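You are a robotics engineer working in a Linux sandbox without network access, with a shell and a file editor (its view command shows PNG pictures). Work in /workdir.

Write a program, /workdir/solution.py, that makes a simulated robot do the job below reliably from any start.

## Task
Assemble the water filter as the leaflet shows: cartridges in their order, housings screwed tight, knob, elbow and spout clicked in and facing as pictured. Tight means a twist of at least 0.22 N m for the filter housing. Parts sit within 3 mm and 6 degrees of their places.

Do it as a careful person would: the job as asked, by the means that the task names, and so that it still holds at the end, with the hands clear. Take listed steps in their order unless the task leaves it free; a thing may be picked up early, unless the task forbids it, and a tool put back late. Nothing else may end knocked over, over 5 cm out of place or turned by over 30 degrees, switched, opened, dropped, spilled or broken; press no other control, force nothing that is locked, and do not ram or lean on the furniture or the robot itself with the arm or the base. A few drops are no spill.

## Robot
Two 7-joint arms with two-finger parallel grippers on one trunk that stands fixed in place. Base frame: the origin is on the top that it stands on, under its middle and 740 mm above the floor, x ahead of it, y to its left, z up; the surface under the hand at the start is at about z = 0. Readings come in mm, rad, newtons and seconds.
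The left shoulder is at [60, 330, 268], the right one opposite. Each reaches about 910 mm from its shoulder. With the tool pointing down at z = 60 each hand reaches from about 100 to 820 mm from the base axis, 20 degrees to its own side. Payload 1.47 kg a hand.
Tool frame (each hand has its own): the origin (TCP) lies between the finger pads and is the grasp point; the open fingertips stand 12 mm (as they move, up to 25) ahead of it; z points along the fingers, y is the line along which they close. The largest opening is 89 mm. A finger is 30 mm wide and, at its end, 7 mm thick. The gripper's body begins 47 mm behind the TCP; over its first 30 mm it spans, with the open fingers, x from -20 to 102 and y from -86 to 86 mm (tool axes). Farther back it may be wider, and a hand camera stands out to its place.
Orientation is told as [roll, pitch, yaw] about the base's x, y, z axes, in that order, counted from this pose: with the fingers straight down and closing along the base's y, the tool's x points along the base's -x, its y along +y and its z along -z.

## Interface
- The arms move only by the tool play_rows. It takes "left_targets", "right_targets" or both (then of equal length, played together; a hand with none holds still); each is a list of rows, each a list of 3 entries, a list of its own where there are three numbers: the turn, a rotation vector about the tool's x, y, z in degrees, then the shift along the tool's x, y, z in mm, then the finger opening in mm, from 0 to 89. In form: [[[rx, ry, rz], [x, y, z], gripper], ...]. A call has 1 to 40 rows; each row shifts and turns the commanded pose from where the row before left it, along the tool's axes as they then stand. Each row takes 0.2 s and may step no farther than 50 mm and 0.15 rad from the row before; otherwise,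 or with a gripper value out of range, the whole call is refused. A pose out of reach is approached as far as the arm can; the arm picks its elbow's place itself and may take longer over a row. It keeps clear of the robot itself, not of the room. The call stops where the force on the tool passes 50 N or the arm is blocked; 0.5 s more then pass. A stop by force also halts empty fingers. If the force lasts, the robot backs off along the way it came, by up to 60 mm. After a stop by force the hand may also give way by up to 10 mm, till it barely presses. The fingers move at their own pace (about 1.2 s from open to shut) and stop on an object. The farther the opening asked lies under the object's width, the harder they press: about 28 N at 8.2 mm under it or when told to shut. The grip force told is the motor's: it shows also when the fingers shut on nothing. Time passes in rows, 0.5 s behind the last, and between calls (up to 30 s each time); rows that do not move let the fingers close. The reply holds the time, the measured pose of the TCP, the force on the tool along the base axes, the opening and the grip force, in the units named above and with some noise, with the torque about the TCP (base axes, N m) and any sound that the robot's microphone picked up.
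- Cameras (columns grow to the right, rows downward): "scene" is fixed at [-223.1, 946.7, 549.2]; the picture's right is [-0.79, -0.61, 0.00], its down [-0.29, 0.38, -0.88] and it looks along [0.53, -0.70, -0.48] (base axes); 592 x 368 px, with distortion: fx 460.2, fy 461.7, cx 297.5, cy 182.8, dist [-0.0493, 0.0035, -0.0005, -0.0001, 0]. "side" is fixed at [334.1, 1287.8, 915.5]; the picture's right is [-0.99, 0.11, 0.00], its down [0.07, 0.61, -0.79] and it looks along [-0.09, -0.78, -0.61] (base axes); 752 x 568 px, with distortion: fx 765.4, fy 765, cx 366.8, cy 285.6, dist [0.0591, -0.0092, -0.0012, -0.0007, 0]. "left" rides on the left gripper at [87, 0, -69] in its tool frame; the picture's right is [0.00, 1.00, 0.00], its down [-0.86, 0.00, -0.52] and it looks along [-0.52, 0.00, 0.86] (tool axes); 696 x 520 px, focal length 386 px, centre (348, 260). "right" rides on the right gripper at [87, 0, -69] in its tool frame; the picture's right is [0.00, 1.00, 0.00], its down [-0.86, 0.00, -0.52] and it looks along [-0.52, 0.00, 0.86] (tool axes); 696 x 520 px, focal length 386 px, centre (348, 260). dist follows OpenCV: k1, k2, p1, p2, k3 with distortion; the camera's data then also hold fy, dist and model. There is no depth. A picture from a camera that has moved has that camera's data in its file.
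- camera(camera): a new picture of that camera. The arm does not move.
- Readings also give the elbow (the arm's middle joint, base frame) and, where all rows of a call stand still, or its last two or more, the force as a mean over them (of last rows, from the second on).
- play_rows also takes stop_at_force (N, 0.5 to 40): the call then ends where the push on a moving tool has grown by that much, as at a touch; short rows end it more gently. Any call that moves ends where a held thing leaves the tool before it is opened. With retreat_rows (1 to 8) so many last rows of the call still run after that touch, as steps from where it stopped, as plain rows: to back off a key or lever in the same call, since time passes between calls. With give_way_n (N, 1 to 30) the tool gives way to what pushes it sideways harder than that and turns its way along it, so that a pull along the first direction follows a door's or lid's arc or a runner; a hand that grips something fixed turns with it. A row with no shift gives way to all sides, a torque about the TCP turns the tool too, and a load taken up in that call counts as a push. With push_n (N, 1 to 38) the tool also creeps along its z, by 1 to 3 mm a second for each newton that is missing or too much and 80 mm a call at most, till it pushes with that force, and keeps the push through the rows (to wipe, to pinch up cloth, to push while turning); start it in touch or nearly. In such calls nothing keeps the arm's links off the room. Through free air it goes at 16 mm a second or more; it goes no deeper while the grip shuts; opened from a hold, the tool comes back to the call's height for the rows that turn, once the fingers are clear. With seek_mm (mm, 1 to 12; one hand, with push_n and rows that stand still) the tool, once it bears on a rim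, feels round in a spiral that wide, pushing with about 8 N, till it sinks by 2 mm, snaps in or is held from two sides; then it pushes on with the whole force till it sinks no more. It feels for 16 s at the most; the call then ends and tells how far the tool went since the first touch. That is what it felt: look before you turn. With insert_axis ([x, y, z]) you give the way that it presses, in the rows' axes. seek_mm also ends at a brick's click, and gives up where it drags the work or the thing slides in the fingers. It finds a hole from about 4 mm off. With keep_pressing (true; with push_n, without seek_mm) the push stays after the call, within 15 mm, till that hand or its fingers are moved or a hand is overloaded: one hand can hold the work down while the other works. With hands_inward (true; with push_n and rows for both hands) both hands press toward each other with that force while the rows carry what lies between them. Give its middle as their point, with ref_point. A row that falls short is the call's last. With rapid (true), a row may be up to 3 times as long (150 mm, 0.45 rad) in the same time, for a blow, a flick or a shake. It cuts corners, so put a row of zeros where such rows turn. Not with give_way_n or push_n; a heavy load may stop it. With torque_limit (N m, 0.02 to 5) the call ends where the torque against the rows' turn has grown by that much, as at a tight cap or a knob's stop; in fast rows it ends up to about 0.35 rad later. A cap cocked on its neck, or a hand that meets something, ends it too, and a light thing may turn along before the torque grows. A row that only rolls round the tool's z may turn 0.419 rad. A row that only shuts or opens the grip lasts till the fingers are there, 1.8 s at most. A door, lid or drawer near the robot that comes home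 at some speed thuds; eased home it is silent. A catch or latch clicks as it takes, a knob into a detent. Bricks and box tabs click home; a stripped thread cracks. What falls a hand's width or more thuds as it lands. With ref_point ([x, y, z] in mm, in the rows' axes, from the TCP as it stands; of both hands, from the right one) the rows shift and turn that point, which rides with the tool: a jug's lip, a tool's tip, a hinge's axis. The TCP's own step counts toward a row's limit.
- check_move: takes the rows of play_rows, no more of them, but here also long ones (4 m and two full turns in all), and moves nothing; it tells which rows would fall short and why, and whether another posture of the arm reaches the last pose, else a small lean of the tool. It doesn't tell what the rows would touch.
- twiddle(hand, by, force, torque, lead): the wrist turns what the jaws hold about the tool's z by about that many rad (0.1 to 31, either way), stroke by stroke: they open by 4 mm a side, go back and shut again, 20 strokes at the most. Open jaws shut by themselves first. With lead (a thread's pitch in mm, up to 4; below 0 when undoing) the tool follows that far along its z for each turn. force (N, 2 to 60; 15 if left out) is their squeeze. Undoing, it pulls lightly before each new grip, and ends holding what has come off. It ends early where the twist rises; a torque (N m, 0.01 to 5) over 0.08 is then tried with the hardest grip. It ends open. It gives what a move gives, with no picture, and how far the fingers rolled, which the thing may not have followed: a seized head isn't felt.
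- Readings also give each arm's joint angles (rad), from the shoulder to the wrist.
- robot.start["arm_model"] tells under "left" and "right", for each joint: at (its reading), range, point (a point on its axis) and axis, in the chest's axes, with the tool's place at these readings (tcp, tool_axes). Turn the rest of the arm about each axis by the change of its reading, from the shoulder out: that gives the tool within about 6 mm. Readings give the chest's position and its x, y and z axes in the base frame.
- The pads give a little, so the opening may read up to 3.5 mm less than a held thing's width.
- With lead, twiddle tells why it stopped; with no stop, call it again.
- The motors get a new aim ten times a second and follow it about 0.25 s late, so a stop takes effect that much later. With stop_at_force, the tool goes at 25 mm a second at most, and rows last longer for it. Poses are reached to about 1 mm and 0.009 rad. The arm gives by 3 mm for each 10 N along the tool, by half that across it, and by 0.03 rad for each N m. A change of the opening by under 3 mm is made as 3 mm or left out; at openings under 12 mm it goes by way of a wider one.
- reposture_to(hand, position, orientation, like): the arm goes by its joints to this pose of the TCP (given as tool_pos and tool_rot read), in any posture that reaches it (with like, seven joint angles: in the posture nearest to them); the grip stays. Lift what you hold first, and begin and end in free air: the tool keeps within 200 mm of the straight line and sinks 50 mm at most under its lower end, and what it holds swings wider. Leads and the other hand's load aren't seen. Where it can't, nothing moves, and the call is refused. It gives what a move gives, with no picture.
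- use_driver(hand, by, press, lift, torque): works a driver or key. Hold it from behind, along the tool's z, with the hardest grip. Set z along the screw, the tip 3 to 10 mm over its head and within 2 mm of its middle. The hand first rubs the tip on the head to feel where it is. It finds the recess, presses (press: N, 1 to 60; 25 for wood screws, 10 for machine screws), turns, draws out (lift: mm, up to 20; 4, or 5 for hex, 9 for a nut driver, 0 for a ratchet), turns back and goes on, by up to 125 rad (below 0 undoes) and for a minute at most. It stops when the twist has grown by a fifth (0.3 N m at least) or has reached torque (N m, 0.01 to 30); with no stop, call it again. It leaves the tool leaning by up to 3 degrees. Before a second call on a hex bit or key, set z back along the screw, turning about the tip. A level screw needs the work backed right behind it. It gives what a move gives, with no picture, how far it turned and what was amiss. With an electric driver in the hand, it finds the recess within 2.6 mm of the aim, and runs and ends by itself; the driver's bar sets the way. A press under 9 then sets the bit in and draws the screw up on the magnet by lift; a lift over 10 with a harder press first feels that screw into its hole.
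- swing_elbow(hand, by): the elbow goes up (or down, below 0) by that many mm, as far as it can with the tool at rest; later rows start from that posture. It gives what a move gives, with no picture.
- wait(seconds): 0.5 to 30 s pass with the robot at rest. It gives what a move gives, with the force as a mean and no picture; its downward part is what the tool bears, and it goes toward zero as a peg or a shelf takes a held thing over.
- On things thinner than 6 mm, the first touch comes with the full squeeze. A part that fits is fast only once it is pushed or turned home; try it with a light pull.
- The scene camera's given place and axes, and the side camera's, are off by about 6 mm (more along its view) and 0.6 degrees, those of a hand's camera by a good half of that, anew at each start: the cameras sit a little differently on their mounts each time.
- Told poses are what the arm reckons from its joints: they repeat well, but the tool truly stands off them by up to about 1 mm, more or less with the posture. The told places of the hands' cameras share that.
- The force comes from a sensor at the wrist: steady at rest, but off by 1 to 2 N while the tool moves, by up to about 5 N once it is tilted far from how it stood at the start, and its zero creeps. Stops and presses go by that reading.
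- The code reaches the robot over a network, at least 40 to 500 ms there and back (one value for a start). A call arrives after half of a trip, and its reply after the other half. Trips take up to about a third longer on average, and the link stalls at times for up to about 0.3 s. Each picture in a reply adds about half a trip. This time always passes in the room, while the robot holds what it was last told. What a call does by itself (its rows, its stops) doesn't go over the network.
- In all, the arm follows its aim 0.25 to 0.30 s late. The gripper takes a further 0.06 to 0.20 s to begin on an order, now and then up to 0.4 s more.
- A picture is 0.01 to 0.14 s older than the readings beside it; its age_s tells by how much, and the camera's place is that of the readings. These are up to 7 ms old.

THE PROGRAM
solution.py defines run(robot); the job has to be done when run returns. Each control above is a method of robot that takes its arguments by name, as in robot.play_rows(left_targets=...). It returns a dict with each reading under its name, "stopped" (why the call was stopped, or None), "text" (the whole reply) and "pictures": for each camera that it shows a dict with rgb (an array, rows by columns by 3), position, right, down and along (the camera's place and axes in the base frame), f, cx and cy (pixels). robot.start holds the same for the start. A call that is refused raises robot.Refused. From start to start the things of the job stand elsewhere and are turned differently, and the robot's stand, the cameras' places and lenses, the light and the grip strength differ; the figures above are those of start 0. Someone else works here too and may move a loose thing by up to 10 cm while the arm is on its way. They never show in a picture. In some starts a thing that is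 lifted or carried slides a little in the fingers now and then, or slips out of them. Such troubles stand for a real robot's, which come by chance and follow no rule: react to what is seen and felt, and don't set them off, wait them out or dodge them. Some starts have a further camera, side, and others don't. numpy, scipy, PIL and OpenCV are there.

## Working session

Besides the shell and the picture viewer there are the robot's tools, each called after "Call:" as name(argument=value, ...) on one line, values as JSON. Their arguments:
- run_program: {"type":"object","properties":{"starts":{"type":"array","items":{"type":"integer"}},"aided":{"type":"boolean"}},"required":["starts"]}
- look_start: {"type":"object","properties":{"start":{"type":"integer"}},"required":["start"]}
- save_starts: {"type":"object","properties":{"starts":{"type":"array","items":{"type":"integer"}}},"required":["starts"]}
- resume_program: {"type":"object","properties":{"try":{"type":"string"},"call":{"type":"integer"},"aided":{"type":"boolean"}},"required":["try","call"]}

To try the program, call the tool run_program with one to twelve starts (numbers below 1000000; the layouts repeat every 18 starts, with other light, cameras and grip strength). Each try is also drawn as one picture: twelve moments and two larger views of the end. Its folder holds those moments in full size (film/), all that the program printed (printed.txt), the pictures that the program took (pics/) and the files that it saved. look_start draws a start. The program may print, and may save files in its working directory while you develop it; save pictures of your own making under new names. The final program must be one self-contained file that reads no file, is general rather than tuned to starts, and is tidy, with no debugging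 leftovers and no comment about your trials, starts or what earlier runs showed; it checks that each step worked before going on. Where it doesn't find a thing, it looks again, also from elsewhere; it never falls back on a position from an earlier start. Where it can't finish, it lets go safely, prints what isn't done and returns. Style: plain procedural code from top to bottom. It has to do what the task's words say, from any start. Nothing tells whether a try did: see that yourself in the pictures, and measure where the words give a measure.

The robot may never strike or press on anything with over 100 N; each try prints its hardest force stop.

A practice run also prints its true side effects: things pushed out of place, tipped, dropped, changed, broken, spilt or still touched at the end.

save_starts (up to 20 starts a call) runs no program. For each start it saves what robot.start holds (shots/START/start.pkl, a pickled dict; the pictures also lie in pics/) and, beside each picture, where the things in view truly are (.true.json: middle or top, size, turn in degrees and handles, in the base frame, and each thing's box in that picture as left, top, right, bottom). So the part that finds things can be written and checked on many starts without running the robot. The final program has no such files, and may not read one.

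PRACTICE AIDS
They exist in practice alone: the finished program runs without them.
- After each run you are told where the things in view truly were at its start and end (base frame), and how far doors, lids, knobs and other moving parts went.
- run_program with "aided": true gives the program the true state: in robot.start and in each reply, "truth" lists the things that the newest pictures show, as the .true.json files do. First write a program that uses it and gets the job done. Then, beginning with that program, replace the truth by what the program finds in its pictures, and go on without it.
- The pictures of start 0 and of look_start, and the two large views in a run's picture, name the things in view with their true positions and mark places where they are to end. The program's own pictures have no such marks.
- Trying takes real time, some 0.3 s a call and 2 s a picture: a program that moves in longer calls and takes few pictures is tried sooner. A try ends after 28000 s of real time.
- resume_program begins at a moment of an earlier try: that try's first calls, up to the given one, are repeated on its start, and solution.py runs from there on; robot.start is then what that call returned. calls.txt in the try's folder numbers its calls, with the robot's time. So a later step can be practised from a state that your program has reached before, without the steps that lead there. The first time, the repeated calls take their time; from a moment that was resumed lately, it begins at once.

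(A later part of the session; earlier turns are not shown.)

```bash
cd /workdir && cat src/a_head* src/b_arm* src/c_move*
```

```text
"""Assembles the water filter as its leaflet shows. Lengths are in mm, angles in degrees (joints in rad)."""
import warnings
from itertools import chain, islice, product

import cv2
import numpy as np
from scipy import ndimage
from scipy.spatial.transform import Rotation

cv2.setNumThreads(1)
warnings.filterwarnings("ignore", "Gimbal lock")
HANDS = ("left", "right")
X, Y, Z = np.eye(3)
bot = {}      # the robot, its last readings, the cameras' mounts, what each hand holds
world = {}    # the base, the parts and everything else that has been seen on the table


class Trouble(Exception):
    """A step did not work out and has to be begun again from a fresh look."""


# ---------------------------------------------------------------- poses

def pose(turn=None, place=(0, 0, 0)):
    T = np.eye(4)
    T[:3, :3] = np.eye(3) if turn is None else turn
    T[:3, 3] = place
    return T


def spin(axis, degrees):
    return Rotation.from_rotvec(np.radians(degrees) * np.asarray(axis, float)).as_matrix()


def inverse(T):
    return pose(T[:3, :3].T, -T[:3, :3].T @ T[:3, 3])


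def apply(T, points):
    return np.asarray(points, float) @ T[:3, :3].T + T[:3, 3]


def shifted(T, by):
    return pose(T[:3, :3], T[:3, 3] + by)


def unit(v):
    return v / np.maximum(np.linalg.norm(v, axis=-1, keepdims=True), 1e-9)


def heading(v):
    return np.degrees(np.arctan2(v[1], v[0]))


FINGERS_DOWN = np.diag([-1.0, 1, -1])


def tool_turn(yaw, pitch=0):
    return spin(Z, yaw) @ spin(Y, pitch) @ FINGERS_DOWN


# ---------------------------------------------------------------- the arms

UPPER_ARM, FOREARM, WRIST = np.array([[52.5, 0, 293], [-77.5, 0, 342.5], [-76, 0, 246.7]])
TOOL_FLIP = np.diag([-1.0, -1, 1])
JOINT_SIGN = {"left": np.array([-1, 1, -1, 1, -1, 1, -1.0]), "right": np.ones(7)}
SIDE = {"left": 1, "right": -1}
JOINT_LOW = np.array([-3.054, -1.5, -3.054, -0.052, -3.054, -1.658, -3.054])
JOINT_HIGH = np.array([3.054, 2.059, 3.054, 3.159, 3.054, 3.106, 3.054])
PARKED = np.array([-0.55, -0.7, 0, 1.8, 0, 2.04, 0])
# Balls that cover the left arm's links (link, x, y, z, radius); the right arm is its mirror image.
LINK_BALLS = np.array([
    [0, 0, 0, -220, 47], [0, 0, 0, -165, 47], [0, 0, 0, -110, 47], [0, 0, 0, -55, 47], [0, 0, 0, 0, 52],
    [0, 0, -45, 0, 52], [1, 0, -90, 0, 50], [1, 0, -90, 55, 48], [1, 0, -90, 110, 50], [1, 0, -45, 110, 50],
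    [1, 0, 0, 110, 52], [1, 0, 0, 165, 47], [2, 0, 0, 215, 48], [2, 25, -20, 255, 48], [2, 52, -20, 293, 48],
    [2, 52, 25, 293, 48], [3, 0, 75, 0, 46], [3, -38, 70, 45, 46], [3, -77, 50, 90, 46], [3, -77, 0, 90, 48],
    [3, -77, 0, 140, 45], [4, 0, 0, -155, 45], [4, 0, 25, -115, 42], [4, 0, 60, -80, 40], [4, 0, 62, -40, 40],
    [4, 0, 58, 0, 44], [5, 0, -10, 0, 48], [5, -38, 0, -5, 46], [5, -76, 0, -10, 48], [5, -76, 0, 40, 45]], float)
LINK_OF_BALL = LINK_BALLS[:, 0].astype(int)
# Balls that cover the gripper's body and its camera (x, y, z, radius in the tool frame).
BODY_BALLS = np.array([
    [0, 0, -165, 42], [0, 42, -165, 16], [0, -42, -165, 16], [0, 16, -132, 40], [0, -16, -132, 40],
    [0, 22, -100, 34], [0, -22, -100, 34], [0, 31, -68, 24], [0, 0, -68, 24], [0, -31, -68, 24],
    [-40, 0, -108, 26], [87, 0, -78, 24], [58, 0, -98, 14]], float)


def fingertip(gap):
    """How far the fingertips stand ahead of the tool's origin."""
    return float(np.interp(gap, [0, 8, 17, 30, 40, 52, 70, 89], [24.6, 25.3, 25.4, 25.1, 24.4, 22.9, 19, 12.3]))


def hand_balls(gap):
    """The gripper at this opening as balls in the tool frame, a small safety margin included."""
    pad = [[x, y, 2, 2] for x in (-15, -7.5, 0, 7.5, 15) for y in (0, 6.5)]
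    pad += [[x, y, back, 2.5] for back in (11, 25, 40) for x, y in ((-15, 3), (15, 3), (-8, 13), (8, 13), (0, 0))]
    links = [[x, y, back, 15] for x in (-6, 6) for y, back in ((8, 50), (24, 60), (38, 73))]
    one = np.array(pad + links) * [1, 1, -1, 1] + [0, gap / 2, fingertip(gap), 0]
    return np.vstack([BODY_BALLS + [0, 0, 0, 4], one, one * [1, -1, 1, 1]])


def axis_turns(angle, about):
    i, j = ((0, 1), (2, 0))[about == "y"]
    M = np.zeros(np.shape(angle) + (3, 3))
    M[..., 3 - i - j, 3 - i - j] = 1
    M[..., i, i] = M[..., j, j] = np.cos(angle)
    M[..., j, i] = np.sin(angle)
    M[..., i, j] = -np.sin(angle)
    return M


def link_frames(hand, q):
    """Axes and origins of the six links and the tool, for each row of joint angles."""
    q = np.atleast_2d(q) * JOINT_SIGN[hand]
    turns = [axis_turns(q[:, 0], "z")]
    for k in range(1, 7):
        turns.append(turns[-1] @ axis_turns(q[:, k], "zy"[k % 2]))
    shoulder = np.broadcast_to(bot["shoulder"][hand], (len(q), 3))
    elbow = shoulder + turns[2] @ UPPER_ARM
    wrist = elbow + turns[3] @ FOREARM
    origins = [shoulder, shoulder, shoulder, elbow, wrist, wrist, wrist + turns[5] @ WRIST]
    return np.stack(turns[:6] + [turns[6] @ TOOL_FLIP], 1), np.stack(origins, 1)


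def tool_at(hand, q):
    turns, origins = link_frames(hand, q)
    return pose(turns[0, 6], origins[0, 6])


def arm_balls(hand, q, tool_balls):
    """Centres (posture, ball, xyz) and radii of the balls round the links and then those that ride on the tool."""
    turns, origins = link_frames(hand, q)
    local = LINK_BALLS[:, 1:4] * [1, SIDE[hand], 1]
    links = origins[:, LINK_OF_BALL] + np.einsum("nbij,bj->nbi", turns[:, LINK_OF_BALL], local)
    tool = origins[:, 6:] + tool_balls[:, :3] @ turns[:, 6].transpose(0, 2, 1)
    return np.concatenate([links, tool], 1), np.r_[LINK_BALLS[:, 4], tool_balls[:, 3]]


def postures(hand, T):
    """Joint angles that reach this tool pose, in closed form for a sweep of the last joint."""
    q7 = np.radians(np.arange(-165, 166, 5.0))
    R6 = T[:3, :3] @ TOOL_FLIP @ axis_turns(-q7, "z")
    span = T[:3, 3] - R6 @ WRIST - bot["shoulder"][hand]
    a, b = np.linalg.norm(UPPER_ARM), np.linalg.norm(FOREARM)
    bend = ((span ** 2).sum(1) - a * a - b * b) / (2 * a * b)
    q4 = np.arctan2(*UPPER_ARM[::2]) - np.arctan2(*FOREARM[::2]) + np.arccos(np.clip(bend, -1, 1))
    in4 = axis_turns(-q4, "y") @ UPPER_ARM + FOREARM
    in6 = np.einsum("nji,nj->ni", R6, span)
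    rest = in4[:, 0] ** 2 - in6[:, 1] ** 2
    found = []
    for wrist_side in (1, -1):
        x = wrist_side * np.sqrt(np.maximum(rest, 0))
        q6 = np.arctan2(x, in4[:, 2]) - np.arctan2(in6[:, 0], in6[:, 2])
        q5 = np.arctan2(0, in4[:, 0]) - np.arctan2(in6[:, 1], x)
        M = R6 @ axis_turns(-q6, "y") @ axis_turns(-q5, "z") @ axis_turns(-q4, "y")
        for s in (1, -1):
            q = np.c_[np.arctan2(s * M[:, 1, 2], s * M[:, 0, 2]), s * np.arccos(np.clip(M[:, 2, 2], -1, 1)),
                      np.arctan2(s * M[:, 2, 1], -s * M[:, 2, 0]), q4, q5, q6, q7]
            q = ((q + np.pi) % (2 * np.pi) - np.pi) * JOINT_SIGN[hand]
            found.append(q[(abs(bend) < 0.985) & (rest > 0) & (joint_room(q) > 0.06)])
    return np.vstack(found)


def joint_room(q):
    return np.minimum(q - JOINT_LOW, JOINT_HIGH - q).min(-1)


def follow(hand, q, goal, margin=0.04):
    """Where the joints go when rows lead the tool straight to the goal, and for which postures that works."""
    q = np.array(np.atleast_2d(q))
    fine = np.ones(len(q), bool)
    for share in (1 / 3, 1 / 2, 1, 1, 1):
        turns, origins = link_frames(hand, q)
        axes = np.stack([turns[:, k, :, 2 - k % 2] for k in range(7)], 1) * JOINT_SIGN[hand][:, None]
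        J = np.concatenate([np.cross(axes, origins[:, 6:] - origins), 200 * axes], 2).transpose(0, 2, 1)
        twist = Rotation.from_matrix(goal[..., :3, :3] @ turns[:, 6].transpose(0, 2, 1)).as_rotvec()
        error = np.c_[goal[..., :3, 3] - origins[:, 6], 200 * twist]
        pull = np.linalg.solve(J @ J.transpose(0, 2, 1) + 25 * np.eye(6), share * error[..., None])
        step = (J.transpose(0, 2, 1) @ pull)[..., 0]
        q += step
        fine &= (joint_room(q) > margin) & (abs(step).max(1) < 0.6)
    return q, fine & (abs(error).max(1) < 1)


# ---------------------------------------------------------------- solids and free space

MAP_CORNER, MAP_SHAPE, FIELD_CELL = np.array([-200, -1000]), (130, 270, 42), 8.0
CRUISE_HEIGHT = 110


def rod(a, b, radius, paint=None, bore=0):
    """A cylinder or tube from a to b, as (pose, half sizes, bore, paint). A block has None for its bore."""
    a, b = np.array(a, float), np.array(b, float)
    z = unit(b - a)
    x = unit(np.cross(Y if abs(z[1]) < 0.9 else X, z))
    half = np.array([radius, radius, np.linalg.norm(b - a) / 2])
    return pose(np.c_[x, np.cross(z, x), z], (a + b) / 2), half, bore, paint


def post(bottom, top, radius, paint=None, bore=0, at=(0, 0)):
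    return rod([*at, bottom], [*at, top], radius, paint, bore)


def block(low, high, paint=None):
    low, high = np.array(low, float), np.array(high, float)
    return pose(None, (low + high) / 2), (high - low) / 2, None, paint


def placed(solids, T):
    return [(T @ own, *rest) for own, *rest in solids]


def distance_to(points, solids, limit=60.0):
    """Signed distance from each point to the nearest solid, up to the limit."""
    nearest = np.full(len(points), limit)
    low, high = points.min(0) - limit, points.max(0) + limit
    for T, half, bore, _ in solids:
        extent = abs(T[:3, :3]) @ half
        if (T[:3, 3] + extent < low).any() or (T[:3, 3] - extent > high).any():
            continue
        local = abs((points - T[:3, 3]) @ T[:3, :3])
        over = local - half
        if bore is not None:
            radius = np.hypot(local[:, 0], local[:, 1])
            over = np.c_[np.maximum(radius - half[0], bore - radius if bore else -np.inf), over[:, 2]]
        gap = np.sqrt((np.maximum(over, 0) ** 2).sum(1)) + np.minimum(over.max(1), 0)
        np.minimum(nearest, gap, out=nearest)
    return nearest


def stand_solids():
    """The robot's mast and the feet of its arms."""
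    solids = [post(0, 48, 54), post(0, 85, 30), block([-115, -30, 80], [84, 30, 104]),
              rod([-20, 0, 100], [-180, 0, 1000], 30)]
    for x, y, _ in bot["shoulder"].values():
        solids += [post(0, 14, 64, at=(x, y)), post(0, 190, 46, at=(x, y)), block([x - 90, y - 30, 0], [x, y + 30, 65])]
    return solids


def room_gap(centres, radii, without=None):
    """For each set of balls, its least distance to the table and to all that stands on it, bar one part."""
    points = centres.reshape(-1, 3)
    solids = world["fixed"] + [s for part in world["parts"] if part is not without for s in solids_of(part)]
    gap = np.minimum(distance_to(points, solids, 90.0), clutter_distance(points))
    gap = np.minimum(gap, np.minimum(points[:, :2] - world["walls"][0], world["walls"][1] - points[:, :2]).min(1))
    return (gap.reshape(centres.shape[:-1]) - radii).min(-1)


def clutter_distance(points):
    cells = (points - [*MAP_CORNER, 0]) / FIELD_CELL - 0.5
    gap = ndimage.map_coordinates(world["field"], cells.T, order=1, mode="nearest")
    return gap + np.maximum(0, points[:, 2] - FIELD_CELL * world["field"].shape[2])


def ball_gap(centres, radii, others, other_radii):
    square = (centres ** 2).sum(-1)[..., None] + (others ** 2).sum(-1)[..., None, :] - 2 * centres @ np.swapaxes(others, -1, -2)
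    return (np.sqrt(np.maximum(square, 0)) - radii[:, None] - other_radii).min((-1, -2))


def other_hand(hand):
    return HANDS[1 - HANDS.index(hand)]


def arm_gap(hand, q, tool_balls, other_q, without=None):
    """Spare room of the arm in each posture: from itself, from the other arm and, for its links, from the room."""
    centres, radii = arm_balls(hand, q, tool_balls)
    link = np.r_[LINK_OF_BALL, np.full(len(tool_balls), 6)]
    others, other_radii = arm_balls(other_hand(hand), other_q, hand_balls(89)[::2])
    gap = ball_gap(centres[:, link > 0], radii[link > 0], others[0], other_radii) - 15
    for far, near, margin in ((link == 6, link <= 2, 20), ((link == 4) | (link == 5), link <= 1, 6),
                              (link == 6, (link == 3) | (np.arange(len(link)) == 21), 0), (link == 3, link == 0, 0)):
        gap = np.minimum(gap, ball_gap(centres[:, far], radii[far], centres[:, near], radii[near]) - margin)
    moving = (link >= 2) & (link <= 5)
    floor = (centres[:, moving, 2] - radii[moving]).min(1)
    return np.minimum(gap, np.minimum(room_gap(centres[:, moving], radii[moving], without), floor) - 15)


def tool_gap(poses, tool_balls, without=None):
    """For each list of poses, the tool's least distance to the table and to all that stands on it, bar one part.

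    The berth that the robot gives the feet of its arms counts as taken. Where nothing else helps, margins are used up.
    """
    poses, radii = np.asarray(poses), tool_balls[:, 3]
    centres = poses[..., None, :3, 3] + tool_balls[:, :3] @ np.swapaxes(poses[..., :3, :3], -1, -2)
    floor = (centres[..., 2] - radii).min(-1) + 1
    berth = np.interp(centres[..., 2], [0, 15, 35, 55, 100, 140, 180], [66, 71, 78, 81, 81, 73, 69]) + np.minimum(radii, 0.5 + 0.7 * radii)
    gap = np.min([np.linalg.norm(centres[..., :2] - shoulder[:2], axis=-1) - berth for shoulder in bot["shoulder"].values()], 0)
    gap = np.minimum(np.where(centres[..., 2] < 300, gap, np.inf).min(-1), room_gap(centres, radii, without))
    return np.where(floor > 0, gap + world["daring"], floor).min(-1)


def reach(hand, ways, tool_balls, without=None):
    """Which of these lists of poses rows can lead the tool through best, as (cost, first joints, number), or None."""
    ways = np.array(ways)
    between = ways[:, 1:].copy()
    between[..., 3] = (ways[:, 1:, :, 3] + ways[:, :-1, :, 3]) / 2
    spare = tool_gap(np.concatenate([ways, between], 1), tool_balls, without)
    found = [(k, postures(hand, ways[k, 0])) for k in np.flatnonzero(spare > 0)]
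    if not sum(len(q) for _, q in found):
        return None
    number, q = np.concatenate([np.full(len(q), k) for k, q in found]), np.vstack([q for _, q in found])
    awkward = (0.6 * q[:, 2] ** 2 + 0.3 * q[:, 4] ** 2 + 0.2 * q[:, 0] ** 2 + 6 * np.maximum(0, 0.35 - joint_room(q))
               + 2 * np.maximum(0, 0.35 - abs(q[:, 5])) + 2 * np.maximum(0, 1.4 - q[:, 3])
               + np.maximum(0, 420 - link_frames(hand, q)[1][:, 3, 2]) / 150)
    tight = np.maximum(0, 14 - spare) / 5 + world["chance"].uniform(0, world["unrest"], len(ways))
    costs = awkward + 0.05 * ((q - joints(hand)) ** 2).sum(1) + tight[number]
    best = None
    for batch in np.array_split(np.argsort(costs), len(q) // 60 + 1)[:12]:
        if best and costs[batch[0]] > best[0] - 0.3:
            break
        gap = arm_gap(hand, q[batch], tool_balls[:len(BODY_BALLS)], PARKED, without)
        batch, gap = batch[gap > 0], gap[gap > 0]
        now, cost = q[batch], costs[batch]
        for step in range(1, ways.shape[1] if len(batch) else 0):
            now, fine = follow(hand, now, ways[number[batch], step])
            gap = np.minimum(gap, arm_gap(hand, now, tool_balls[:len(BODY_BALLS)], PARKED, without))
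            cost = np.where(fine & (gap > 0), cost + 3 * np.maximum(0, 0.25 - joint_room(now)), np.inf)
        cost = cost + np.maximum(0, 25 - gap) / 10
        if cost.min(initial=np.inf) < (best[0] if best else np.inf):
            best = cost.min(), q[batch[cost.argmin()]], number[batch[cost.argmin()]]
    return best


# ---------------------------------------------------------------- moving

def joints(hand):
    return np.array(bot["reading"][hand + "_joint angles"])


def tool_pose(hand):
    reading = bot["reading"]
    return pose(Rotation.from_euler("xyz", reading[hand + "_tool_rot"]).as_matrix() @ FINGERS_DOWN,
                reading[hand + "_tool_pos"])


def opening(hand):
    return bot["reading"][hand + "_finger_gap"]


def play(hand, rows, **options):
    """Plays (turn, shift) rows at the present opening. Tells whether they ran to their end."""
    rows = [[[float(v) for v in turn], [float(v) for v in shift], float(bot["grip"][hand])] for turn, shift in rows]
    for first in range(0, len(rows), 40):
        bot["reading"] = bot["robot"].play_rows(**{hand + "_targets": rows[first:first + 40]}, **options)
        sounds = " ".join(line for line in bot["reading"]["text"].split("\n") if line.startswith("heard"))
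        bot["clicked"] = bot["clicked"] or "snap" in sounds or "click" in sounds
        if bot["reading"]["stopped"] or "out of reach" in bot["reading"]["text"]:
            return False
    return True


def still(count=1):
    return [(np.zeros(3), np.zeros(3))] * count


def straight_rows(start, goal, step):
    turn = Rotation.from_matrix(start[:3, :3].T @ goal[:3, :3]).as_rotvec()
    shift = start[:3, :3].T @ (goal[:3, 3] - start[:3, 3])
    count = int(max(1, np.ceil(np.linalg.norm(shift) / step), np.ceil(np.linalg.norm(turn) / 0.12)))
    return [(np.degrees(turn / count), Rotation.from_rotvec(-turn * k / count).apply(shift / count)) for k in range(count)]


def move(hand, goal, step=30, touch=None):
    """Moves straight to the goal. With touch (N), ends at that push and tells whether it came."""
    rows = straight_rows(tool_pose(hand), goal, step)
    if play(hand, rows, stop_at_force=touch) if touch else play(hand, rows + still()):
        return False
    reason = bot["reading"]["stopped"] or "out of reach"
    if not touch or "as much as was asked" not in reason:
        raise Trouble(f"the {hand} hand was stopped: {reason}")
    return True


def nudge(hand, by, step=30, touch=None):
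    return move(hand, shifted(tool_pose(hand), by), step, touch)


def touch_down(hand, tool, beyond, step, touch):
    """Lowers the tool to this pose and so far beyond it, till it touches. An early touch may be noise, and is tried again."""
    goal = shifted(tool, -beyond * Z)
    if move(hand, goal, step, touch) and tool_pose(hand)[2, 3] > tool[2, 3] + 2:
        move(hand, goal, step, touch + 1)


def push_down(hand, force, rows, **options):
    play(hand, still(rows), push_n=force, insert_axis=(-tool_pose(hand)[2, :3]).tolist(), **options)


def set_grip(hand, gap):
    if gap != bot["grip"][hand]:
        bot["grip"][hand] = gap
        play(hand, still())


def riding_balls(hand):
    """The gripper and what it holds."""
    balls = hand_balls(opening(hand))
    part = bot["held"][hand]
    return balls if part is None else np.vstack([balls, load_balls(part["kind"], part["in_hand"])])


def posture_gaps(hand, q, balls):
    """For each posture, the spare room of the arm and that of the tool, and the tool's height."""
    centres, radii = arm_balls(hand, q, balls)
    centres, radii = centres[:, len(LINK_BALLS):], radii[len(LINK_BALLS):]
    return np.c_[arm_gap(hand, q, balls, joints(other_hand(hand)), bot["held"][hand]),
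                 room_gap(centres, radii, bot["held"][hand]), (centres[..., 2] - radii).min(1)]


def route_to(hand, goal_q):
    """A clear way to a posture, as the postures between which the joints go straight; None if none is found."""
    ends, balls, chance = np.array([joints(hand), goal_q]), riding_balls(hand), world["chance"]
    end_gaps, end_places = posture_gaps(hand, ends, balls), link_frames(hand, ends)[1][:, 6]

    def clear_up_to(a, b):
        """How far from a toward b there is room to spare. Near the ends, no more room is asked for than there is."""
        q = np.linspace(a, b, 3 + int(abs(b - a).max() / 0.04))
        away = np.linalg.norm(link_frames(hand, q)[1][:, 6:] - end_places, axis=2)
        needed = (end_gaps - 3 + np.maximum(away - 40, 0)[..., None] * [0.03, 0.08, 0.15]).min(1)
        fine = (posture_gaps(hand, q, balls) > np.minimum(needed, [8, 30, CRUISE_HEIGHT + 10])).all(1)
        return b if fine.all() else q[max(fine.argmin() - 2, 0)]

    def grow(tree, aim):
        """Adds to a list of ways one that goes on from the nearest of them toward the aim, and gives it."""
        way = min(tree, key=lambda way: ((way[-1] - aim) ** 2 * [3, 3, 2, 2, 1, 1, 0.3]).sum())
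        reached = clear_up_to(way[-1], aim)
        if reached is aim or abs(reached - way[-1]).max() > 0.05:
            tree.append(way + [reached])
            return tree[-1]
        return way

    trees = [[[q]] for q in ends]
    for turn in range(700):
        side = turn % 2
        if turn == 0:
            aim = goal_q
        elif turn < 7:
            aim = follow(hand, ends[side], shifted(tool_at(hand, ends[side]), 60 * ((turn + 1) // 2) * Z))[0][0]
        else:
            aim = ends[side] + chance.uniform() ** 2 * (ends[1 - side] - ends[side]) + chance.normal(size=7) * chance.uniform(0.1, 0.9)
        if turn and (joint_room(aim) < 0.1 or link_frames(hand, aim)[1][0, 4:, 0].min() < -200):
            continue
        ways = [grow(trees[side], aim)]
        ways.append(grow(trees[1 - side], ways[0][-1]))
        if ways[0][-1] is ways[1][-1]:
            stops, route = ways[side] + ways[1 - side][-2::-1], []
            while len(stops) > 1:
                stops = stops[next(k for k in range(len(stops) - 1, 0, -1) if k == 1 or clear_up_to(stops[0], stops[k]) is stops[k]):]
                route.append(stops[0])
            return route
    return None


def swing(hand, q, goal=None, halvings=2):
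    """Goes straight by the joints to this posture, in halves where the tool strays far from a line or the robot refuses.

    Tells whether it got there.
    """
    start = joints(hand)
    places = link_frames(hand, np.linspace(start, q, 9))[1][:, 6]
    stray = np.linalg.norm(places - np.linspace(places[0], places[-1], 9), axis=1).max()
    if stray > 130 or places[:, 2].min() < min(places[0, 2], places[-1, 2]) - 35:
        return swing(hand, (start + q) / 2) and swing(hand, q, goal)
    goal = tool_at(hand, q) if goal is None else goal
    angles = Rotation.from_matrix(goal[:3, :3] @ FINGERS_DOWN).as_euler("xyz")
    try:
        bot["reading"] = bot["robot"].reposture_to(hand=hand, position=goal[:3, 3].tolist(), orientation=angles.tolist(),
                                                   like=q.tolist())
    except bot["robot"].Refused:
        return halvings > 0 and swing(hand, (start + q) / 2, None, halvings - 1) and swing(hand, q, goal, halvings - 1)
    if bot["reading"]["stopped"]:
        raise Trouble(f"the {hand} arm was stopped: {bot['reading']['stopped']}")
    return abs(joints(hand) - q).max() < 0.4


def travel(hand, q, goal=None):
    """Brings the arm to a posture by a clear way. Tells whether it got there."""
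    for attempt in range(4):
        route = route_to(hand, q)
        if route is None:
            return False
        if all(swing(hand, via) for via in route[:-1]) and swing(hand, q, goal):
            return True
    return False


def is_parked(hand):
    return abs(joints(hand) - PARKED).max() < 0.15


def park(hand):
    return is_parked(hand) or travel(hand, PARKED)


def bring(hand, q, goal):
    """Parks the other arm and brings this one to the goal."""
    if not park(other_hand(hand)) and not (park(hand) and park(other_hand(hand))):
        raise Trouble("the arms are in each other's way")
    return travel(hand, q, goal)
```

```bash
cd /workdir && cat src/d_look* src/e_fit* src/f_parts*
```

```text
# ---------------------------------------------------------------- looking

CAMERA = pose(Rotation.from_matrix([[0, -0.855, -0.5185], [1, 0, 0], [0, -0.5185, 0.855]]).as_matrix(), [87, 0, -69])


def snap(hand):
    """Takes a picture with a hand's camera and notes how the robot stood."""
    picture = bot["robot"].camera(camera=hand)["pictures"][hand]
    axes = Rotation.from_matrix(np.c_[picture["right"], picture["down"], picture["along"]]).as_matrix()
    return {"hand": hand, "rgb": np.asarray(picture["rgb"]), "told": pose(axes, picture["position"]), "f": picture["f"],
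            "centre": np.array([picture["cx"], picture["cy"]]) - 0.5, "tool": tool_pose(hand),
            "joints": {h: joints(h) for h in HANDS}, "gap": opening(hand)}


def look_from(eyes, target, hands=HANDS, rolls=range(0, 360, 45)):
    """Looks at the target from the first of these places that an empty hand can reach. Gives the view or None."""
    for eye in eyes:
        along = unit(np.asarray(target, float) - eye)
        right = unit(np.cross(X, along))
        goals = [pose(np.c_[right, np.cross(along, right), along] @ spin(Z, roll), eye) @ inverse(CAMERA) for roll in rolls]
        options = []
        for hand in [h for h in hands if bot["held"][h] is None]:
            found = reach(hand, [[goal] for goal in goals], hand_balls(89))
            if found:
                options.append((found[0] + (not is_parked(other_hand(hand))), hand, found[1], goals[found[2]]))
        for _, hand, q, goal in sorted(options, key=lambda option: option[0]):
            if bring(hand, q, goal):
                set_grip(hand, 89)
                play(hand, still())
                return snap(hand)
    return None


def set_heights(heights):
    """Turns a map of heights into the distance from each cell of the space over the table to what stands there."""
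    levels = (np.arange(MAP_SHAPE[2]) + 0.5) * FIELD_CELL
    filled = levels < heights[..., None] + FIELD_CELL / 2 * (heights[..., None] > 0)
    world["heights"] = heights
    world["field"] = (ndimage.distance_transform_edt(~filled) * FIELD_CELL - FIELD_CELL / 2).astype(np.float32)


def map_cells():
    return np.stack(np.meshgrid(*(np.arange(n) + 0.5 for n in MAP_SHAPE[:2]), indexing="ij"), -1) * FIELD_CELL + MAP_CORNER


def unknown_heights():
    x = map_cells()[..., 0]
    return np.select([x < -120, x < 450], [0, 210], 280)


def begin(robot):
    start = robot.start
    bot.update(robot=robot, reading=start, held={h: None for h in HANDS}, grip={h: 89 for h in HANDS},
               mount={h: np.eye(4) for h in HANDS}, cast={}, clicked=False,
               shoulder={h: np.add(start["arm_model"][h]["point"][1], start["chest position"]) for h in HANDS})
    world.update(parts=[], templates={}, chance=np.random.default_rng(0), unrest=0, daring=0, middle=0,
                 fixed=stand_solids(), walls=np.array([[-400.0, -560], [680, 560]]))
    world["in doubt"] = False
    set_heights(unknown_heights())


# ---------------------------------------------------------------- fitting shapes to pictures

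def camera_pose(view):
    return view["told"] @ bot["mount"][view["hand"]]


def pixels(view, points):
    """Where points, given in the camera's axes, lie in the picture."""
    return view["f"] * points[..., :2] / np.maximum(points[..., 2:], 1) + view["centre"]


def sample(image, places, order=1):
    return ndimage.map_coordinates(image, [places[..., 1], places[..., 0]], order=order, cval=0)


def clear_of_robot(view):
    """1 for the pixels that no part of the robot covers."""
    if "unmasked" not in view:
        clear = np.ones(view["rgb"].shape[:2], np.uint8)
        to_camera = inverse(camera_pose(view))
        ring = np.array([[np.cos(a), np.sin(a)] for a in np.arange(12) * np.pi / 6])

        def outlines(centres, radii):
            centres = apply(to_camera, centres)
            across = unit(np.cross(centres, Y + 1e-3))
            both = np.stack([across, unit(np.cross(centres, across))], 1)
            return centres[:, None] + (radii[:, None, None] + 1) * (ring @ both)

        shapes = []
        for hand, q in view["joints"].items():
            centres, radii = arm_balls(hand, q, BODY_BALLS[:0] if hand == view["hand"] else hand_balls(89))
            shapes += list(outlines(centres[0], 1.1 * radii))
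        for finger in np.split(hand_balls(view["gap"])[len(BODY_BALLS):], 2):
            rims = outlines(apply(view["tool"], finger[:, :3]), finger[:, 3] - 1.5)
            shapes += [rims[:-6].reshape(-1, 3), rims[-11:].reshape(-1, 3)]
        for shape in shapes:
            if shape[:, 2].min() > 10:
                cv2.fillConvexPoly(clear, cv2.convexHull(pixels(view, shape).round().astype(np.int32)), 0)
        view["unmasked"] = clear
    return view["unmasked"]


def hidden(eye, points, solids, shrink=0.3):
    """Which of the points lie behind one of the solids."""
    behind = np.zeros(len(points), bool)
    for T, half, bore, _ in solids:
        start, way = (eye - T[:3, 3]) @ T[:3, :3], (points - eye) @ T[:3, :3] + 1e-9
        ends = np.sort([(half - shrink - start) / way, (shrink - half - start) / way], axis=0)
        enter, leave = np.maximum(ends[0].max(1), 0), np.minimum(ends[1].min(1), 1)
        if bore is not None and (enter < leave).any():
            square = (way[:, :2] ** 2).sum(1)
            middle = -way[:, :2] @ start[:2] / square
            miss = start[:2] @ start[:2] - middle ** 2 * square
            outer, inner = (np.sqrt(np.maximum(r * r - miss, 0) / square) for r in (half[0] - shrink, bore + shrink))
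            enter, leave = np.maximum(enter, middle - outer), np.minimum(leave, middle + outer)
            leave[(middle - inner < enter) & (leave < middle + inner) & (bore > 0)] = 0
        behind |= (enter < leave) & (half.min() > shrink)
    return behind


def edges_of(solids, eye, spacing):
    """Points along the solids' edges and outlines as seen from the eye, and the edges' directions there."""
    points, along = [np.zeros((0, 3))], [np.zeros((0, 3))]
    for T, half, bore, paint in solids:
        lines = []
        if paint is None:
            continue
        if bore is None:
            for axis, a, b in ((np.roll([1, 0, 0], k), np.roll([0, 1, 0], k), np.roll([0, 0, 1], k)) for k in range(3)):
                lines += [((i * a + j * b) * half, axis * half) for i in (-1, 1) for j in (-1, 1)]
        else:
            for radius in filter(None, (half[0], bore)) if paint != "chrome" else ():
                angles = np.linspace(0, 2 * np.pi, int(np.clip(6.3 * radius / spacing, 10, 64)), endpoint=False)
                circle = np.c_[np.cos(angles), np.sin(angles), 0 * angles]
                for z in (half[2], -half[2])[:1 + (half[2] > 0.5)]:
                    points.append(apply(T, radius * circle + z * Z))
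                    along.append(np.cross(Z, circle) @ T[:3, :3].T)
            local = apply(inverse(T), eye)
            if np.hypot(*local[:2]) > 1.2 * half[0]:
                aside = np.degrees(np.arccos(half[0] / np.hypot(*local[:2])))
                lines += [(spin(Z, heading(local) + s * aside) @ X * half[0], half[2] * Z) for s in (-1, 1)]
        for middle, arm in lines:
            count = int(min(40, 2 * np.linalg.norm(arm) / spacing))
            points.append(apply(T, middle + np.linspace(-1, 1, count + 2)[1:-1, None] * arm))
            along.append(np.tile(unit(T[:3, :3] @ arm), (count, 1)))
    return np.vstack(points), np.vstack(along)


def find_edges(view, solids, T, others, width):
    """Looks for the edges of the solids, posed T in the camera's axes, up to so many pixels across each.

    Gives the points on the solids, the pixels found for them, the directions across and the contrast.
    """
    eye = inverse(T)[:3, 3]
    points, along = edges_of(solids, eye, 3 * np.linalg.norm(eye) / view["f"])
    seen = apply(T, points)
    places = pixels(view, seen)
    across = unit((pixels(view, apply(T, points + 0.1 * along)) - places)[:, ::-1] * [1, -1])
    keep = (seen[:, 2] > 20) & np.all([sample(clear_of_robot(view), places + s * (width + 2) * across, 0) for s in (-1, 0, 1)], 0)
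    keep[keep] = ~hidden(eye, points[keep], solids) & ~hidden(camera_pose(view)[:3, 3], apply(camera_pose(view), seen[keep]), others, -1)
    points, places, across = points[keep], places[keep], across[keep]
    if not keep.any():
        return points, places, across, np.zeros(0)
    if "tone" not in view:
        view["tone"] = cv2.GaussianBlur(np.log(view["rgb"].astype(np.float32) + 25), (0, 0), 0.7)
    steps = np.arange(-width - 1, width + 1.1, 0.5)
    grid = places[:, None, None] + steps[:, None, None] * across[:, None, None] + [[-1], [0], [1]] * (across[:, None, None, ::-1] * [1, -1])
    grid = grid.reshape(len(points), -1, 2).astype(np.float32)
    profile = cv2.remap(view["tone"], grid, None, cv2.INTER_CUBIC).reshape(len(points), -1, 3, 3).mean(2)
    slope = profile[:, 2:] - profile[:, :-2]
    slope = np.sqrt(slope.mean(2) ** 2 + 4 * slope.var(2))
    before, here, after = slope[:, :-2], slope[:, 1:-1], slope[:, 2:]
    peaks = np.where((here >= before) & (here >= after), here, 0)
    rows, best = np.arange(len(points)), (np.sqrt(peaks) * np.exp(-0.7 * (steps[2:-2] / width) ** 2)).argmax(1)
    before, here, after = before[rows, best], here[rows, best], after[rows, best]
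    offset = steps[2:-2][best] + np.clip(0.25 * (after - before) / np.maximum(2 * here - before - after, 1e-6), -0.5, 0.5)
    return points, places + offset[:, None] * across, across, peaks[rows, best]


def fit_edges(views, solids, poses_for, spread, widths, others=()):
    """Finds the values, each about its spread in size, for which poses_for(values) lays the solids on the pictures' edges.

    The search narrows through the widths (mm). Also tells for each point on the solids' edges whether it is borne out.
    """
    values, spread = np.zeros(len(spread)), np.array(spread, float)

    def misses(trial):
        return np.concatenate([((pixels(view, apply(T, points)) - places) * across).sum(1)
                               for view, T, (points, places, across, _) in zip(views, poses_for(trial), found)])

    for width in widths:
        poses = poses_for(values)
        spans = [np.clip(np.round(2 * width * view["f"] / np.linalg.norm(apply(T, solids[0][0][:3, 3]))) / 2, 1.5, 18)
                 for view, T in zip(views, poses)]
        found = [find_edges(view, solids, T, others, span) for view, T, span in zip(views, poses, spans)]
        contrast = np.concatenate([edges[3] for edges in found])
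        span = np.repeat(spans, [len(edges[3]) for edges in found])
        start, miss = values, misses(values)
        J = np.array([misses(values + step) - miss for step in np.diag(0.01 * spread)]).T * 100
        for scale in np.geomspace(span, 0.2 * span + 0.2, 8):
            left = miss + J @ ((values - start) / spread)
            weight = np.clip((contrast - 0.01) / 0.05, 0, 1) / (1 + (left / scale) ** 2) ** 2 / (2 + scale ** 2)
            values = values - spread * np.linalg.solve(J.T * weight @ J + np.eye(len(values)), J.T @ (weight * left) + values / spread)
    return values, (abs(misses(values)) < 0.9) & (contrast > 0.025)


def small_move(values):
    """The pose for a shift (mm) and a rotation vector (degrees)."""
    return pose(Rotation.from_rotvec(np.radians(values[3:6])).as_matrix(), values[:3])


def fit_pose(views, solids, T, spread, widths=(5, 3, 1.5, 0.8, 0.5), others=(), about=None):
    """Refines a pose by a shift and a turn of this spread, in the axes of a frame (the room's, at the thing, if none)."""
    about = pose(None, apply(T, sum(bounds(solids)) / 2)) if about is None else about
    rest, cameras = inverse(about) @ T, [inverse(camera_pose(view)) @ about for view in views]
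    values, borne = fit_edges(views, solids, lambda v: [C @ small_move(v) @ rest for C in cameras], spread, widths, others)
    return about @ small_move(values) @ rest, borne


# ---------------------------------------------------------------- the parts

NECKS = [(20, 100), (20, 18), (20, -64)]
DRIP_RING, INLET, OUTLET, SHAFT = (-28, -138), (-30, 152), (36, -138), (-40, -23)
PLATE = 32
SPOUT_BEND = [[0, 0, 36]] + [[32 - 32 * np.cos(a), 0, 118 + 32 * np.sin(a)] for a in np.linspace(0, np.pi, 9)] + [[64, 0, 110]]
# Each part in its own axes: z is up when it is in its place, and x is the way that it faces.
SHAPES = {
    "ring": [post(0.5, 4.3, 26.1, "red", 21.8)],
    "white cartridge": [post(0.5, 85.4, 15.8, "white", 5.4)],
    "black cartridge": [post(0.5, 85.4, 15.8, "black", 5.4)],
    "orange cartridge": [post(0.5, 85.4, 15.8, "orange", 5.4)],
    "cap": [post(0, 10, 19.6, "blue"), post(-0.1, 0, 17, "blue")],
    "housing": [post(0, 12.5, 26.3, "clear"), post(1, 72, 24.85, "clear"), post(71.2, 96, 25.5, "white"), post(72, 100, 23.9, "white")],
    "knob": [post(0.4, 17.8, 12.9, "glossy"), post(19.2, 20.1, 11, "metal"), post(19.6, 20.3, 7.1, "blue")],
    "cup": [post(1.2, 19.4, 22.3, "metal", 20), post(0.3, 1.2, 22.3, "metal")],
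    "elbow": [post(0.2, 24.4, 8.4, "green"), post(24.4, 26.4, 6.45, "green"), post(-13.2, 0.2, 3.8, "green"),
              rod([0, 0, 16], [21.8, 0, 16], 7.4, "green"), rod([21.8, 0, 16], [26, 0, 16], 5.45, "white")],
    "spout": [post(0, 12, 5, "metal"), post(12, 36, 10, "metal")] + [rod(a, b, 5, "chrome") for a, b in zip(SPOUT_BEND, SPOUT_BEND[1:])],
    "base": [block([-61, -172.5, 0], [61, 172.5, 29.5], "white"), block([-58, -169.5, 0], [58, 169.5, PLATE]),
             post(PLATE, 37.2, 26, "white", 23.1, DRIP_RING),
             post(PLATE, 48, 9.4, "white", 5.5, INLET), post(46, 46.6, 4, "black", at=INLET),
             post(PLATE, 48, 10.4, "white", 6.7, OUTLET), post(31, 38, 10, "white", at=SHAFT), post(38, 48.4, 3.5, "white", at=SHAFT)]
    + [solid for at in NECKS for solid in (post(PLATE, 48, 20.8, "white", 17.8, at), post(PLATE, 56.2, 5, "white", at=at))],
}
KIT = {"ring": 3, "housing": 3, "orange cartridge": 1, "black cartridge": 1, "white cartridge": 1, "elbow": 1,
       "cap": 3, "knob": 1, "cup": 1, "spout": 1}
FACING = ("elbow", "spout", "base")
CLICKING = ("knob", "elbow", "spout")
UPRIGHT, INVERTED, ROLLED = np.eye(3), spin(X, 180), spin(Y, 90)


def rests(kind):
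    """The ways in which a part can stand or lie, each of them turned by up to half a turn about the vertical."""
    if kind in FACING:
        return [spin(Z, yaw) @ spin(X, roll) for yaw in (0, 180) for roll in ((0,) if kind == "base" else (0, 90, -90))]
    if kind == "ring" or "cartridge" in kind:
        return [UPRIGHT] + [ROLLED] * (kind != "ring")
    return [UPRIGHT, INVERTED, ROLLED, ROLLED.T]


def bounds(solids):
    """The lowest and the highest corner of the box round these solids."""
    extents = [abs(T[:3, :3]) @ half if bore is None else half[0] * np.hypot(T[:3, 0], T[:3, 1]) + half[2] * abs(T[:3, 2])
               for T, half, bore, _ in solids]
    centres = np.array([solid[0][:3, 3] for solid in solids])
    return (centres - extents).min(0), (centres + extents).max(0)


def middle(kind):
    return sum(bounds(SHAPES[kind])) / 2


def centre_of(part):
    return apply(part["pose"], middle(part["kind"]))


def solids_of(part):
    return [] if part["pose"] is None else placed(SHAPES[part["kind"]], part["pose"])


def fitted_parts():
    return [part for part in world["parts"] if part["seat"] is not None and part["kind"] != "base"]


def loose_parts():
    return [part for part in world["parts"] if part["seat"] is None and part["pose"] is not None]


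def other_solids(part, within=250):
    """The solids of the other parts near this one."""
    return [solid for other in world["parts"] if other is not part for solid in solids_of(other)
            if part["pose"] is None or other["kind"] == "base" or np.linalg.norm((other["pose"] - part["pose"])[:2, 3]) < within]


def lattice(low, high, step):
    axes = [(a + b) / 2 + step * (np.arange(n) - (n - 1) / 2) for a, b, n in zip(low, high, np.ceil((high - low) / step).astype(int))]
    return np.stack(np.meshgrid(*axes, indexing="ij"), -1)


def load_balls(kind, in_hand):
    """Balls in the tool frame that cover a part in the hand."""
    balls = []
    for T, half, _, _ in placed(SHAPES[kind], in_hand):
        count = int(np.ceil(half[2] / half[0] * 1.5))
        for along in (np.arange(count) + 0.5) / count * 2 - 1:
            balls.append([*apply(T, along * half[2] * Z), np.hypot(half[0], half[2] / count)])
    return np.array(balls)


def inner_points(solid):
    """Some points spread through a solid."""
    T, half, bore, _ = solid
    shares = np.random.default_rng(0).uniform(-0.8, 0.8, (int(np.clip(np.sort(half)[1:].prod() / 6, 6, 40)), 3))
    if bore is not None:
        radius = (half[0] + bore) / 2 + shares[:, 0] * (half[0] - bore) * 0.4
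        shares[:, :2] = radius[:, None] / half[0] * np.c_[np.cos(4 * shares[:, 1]), np.sin(4 * shares[:, 1])]
    return apply(T, shares * half)
```

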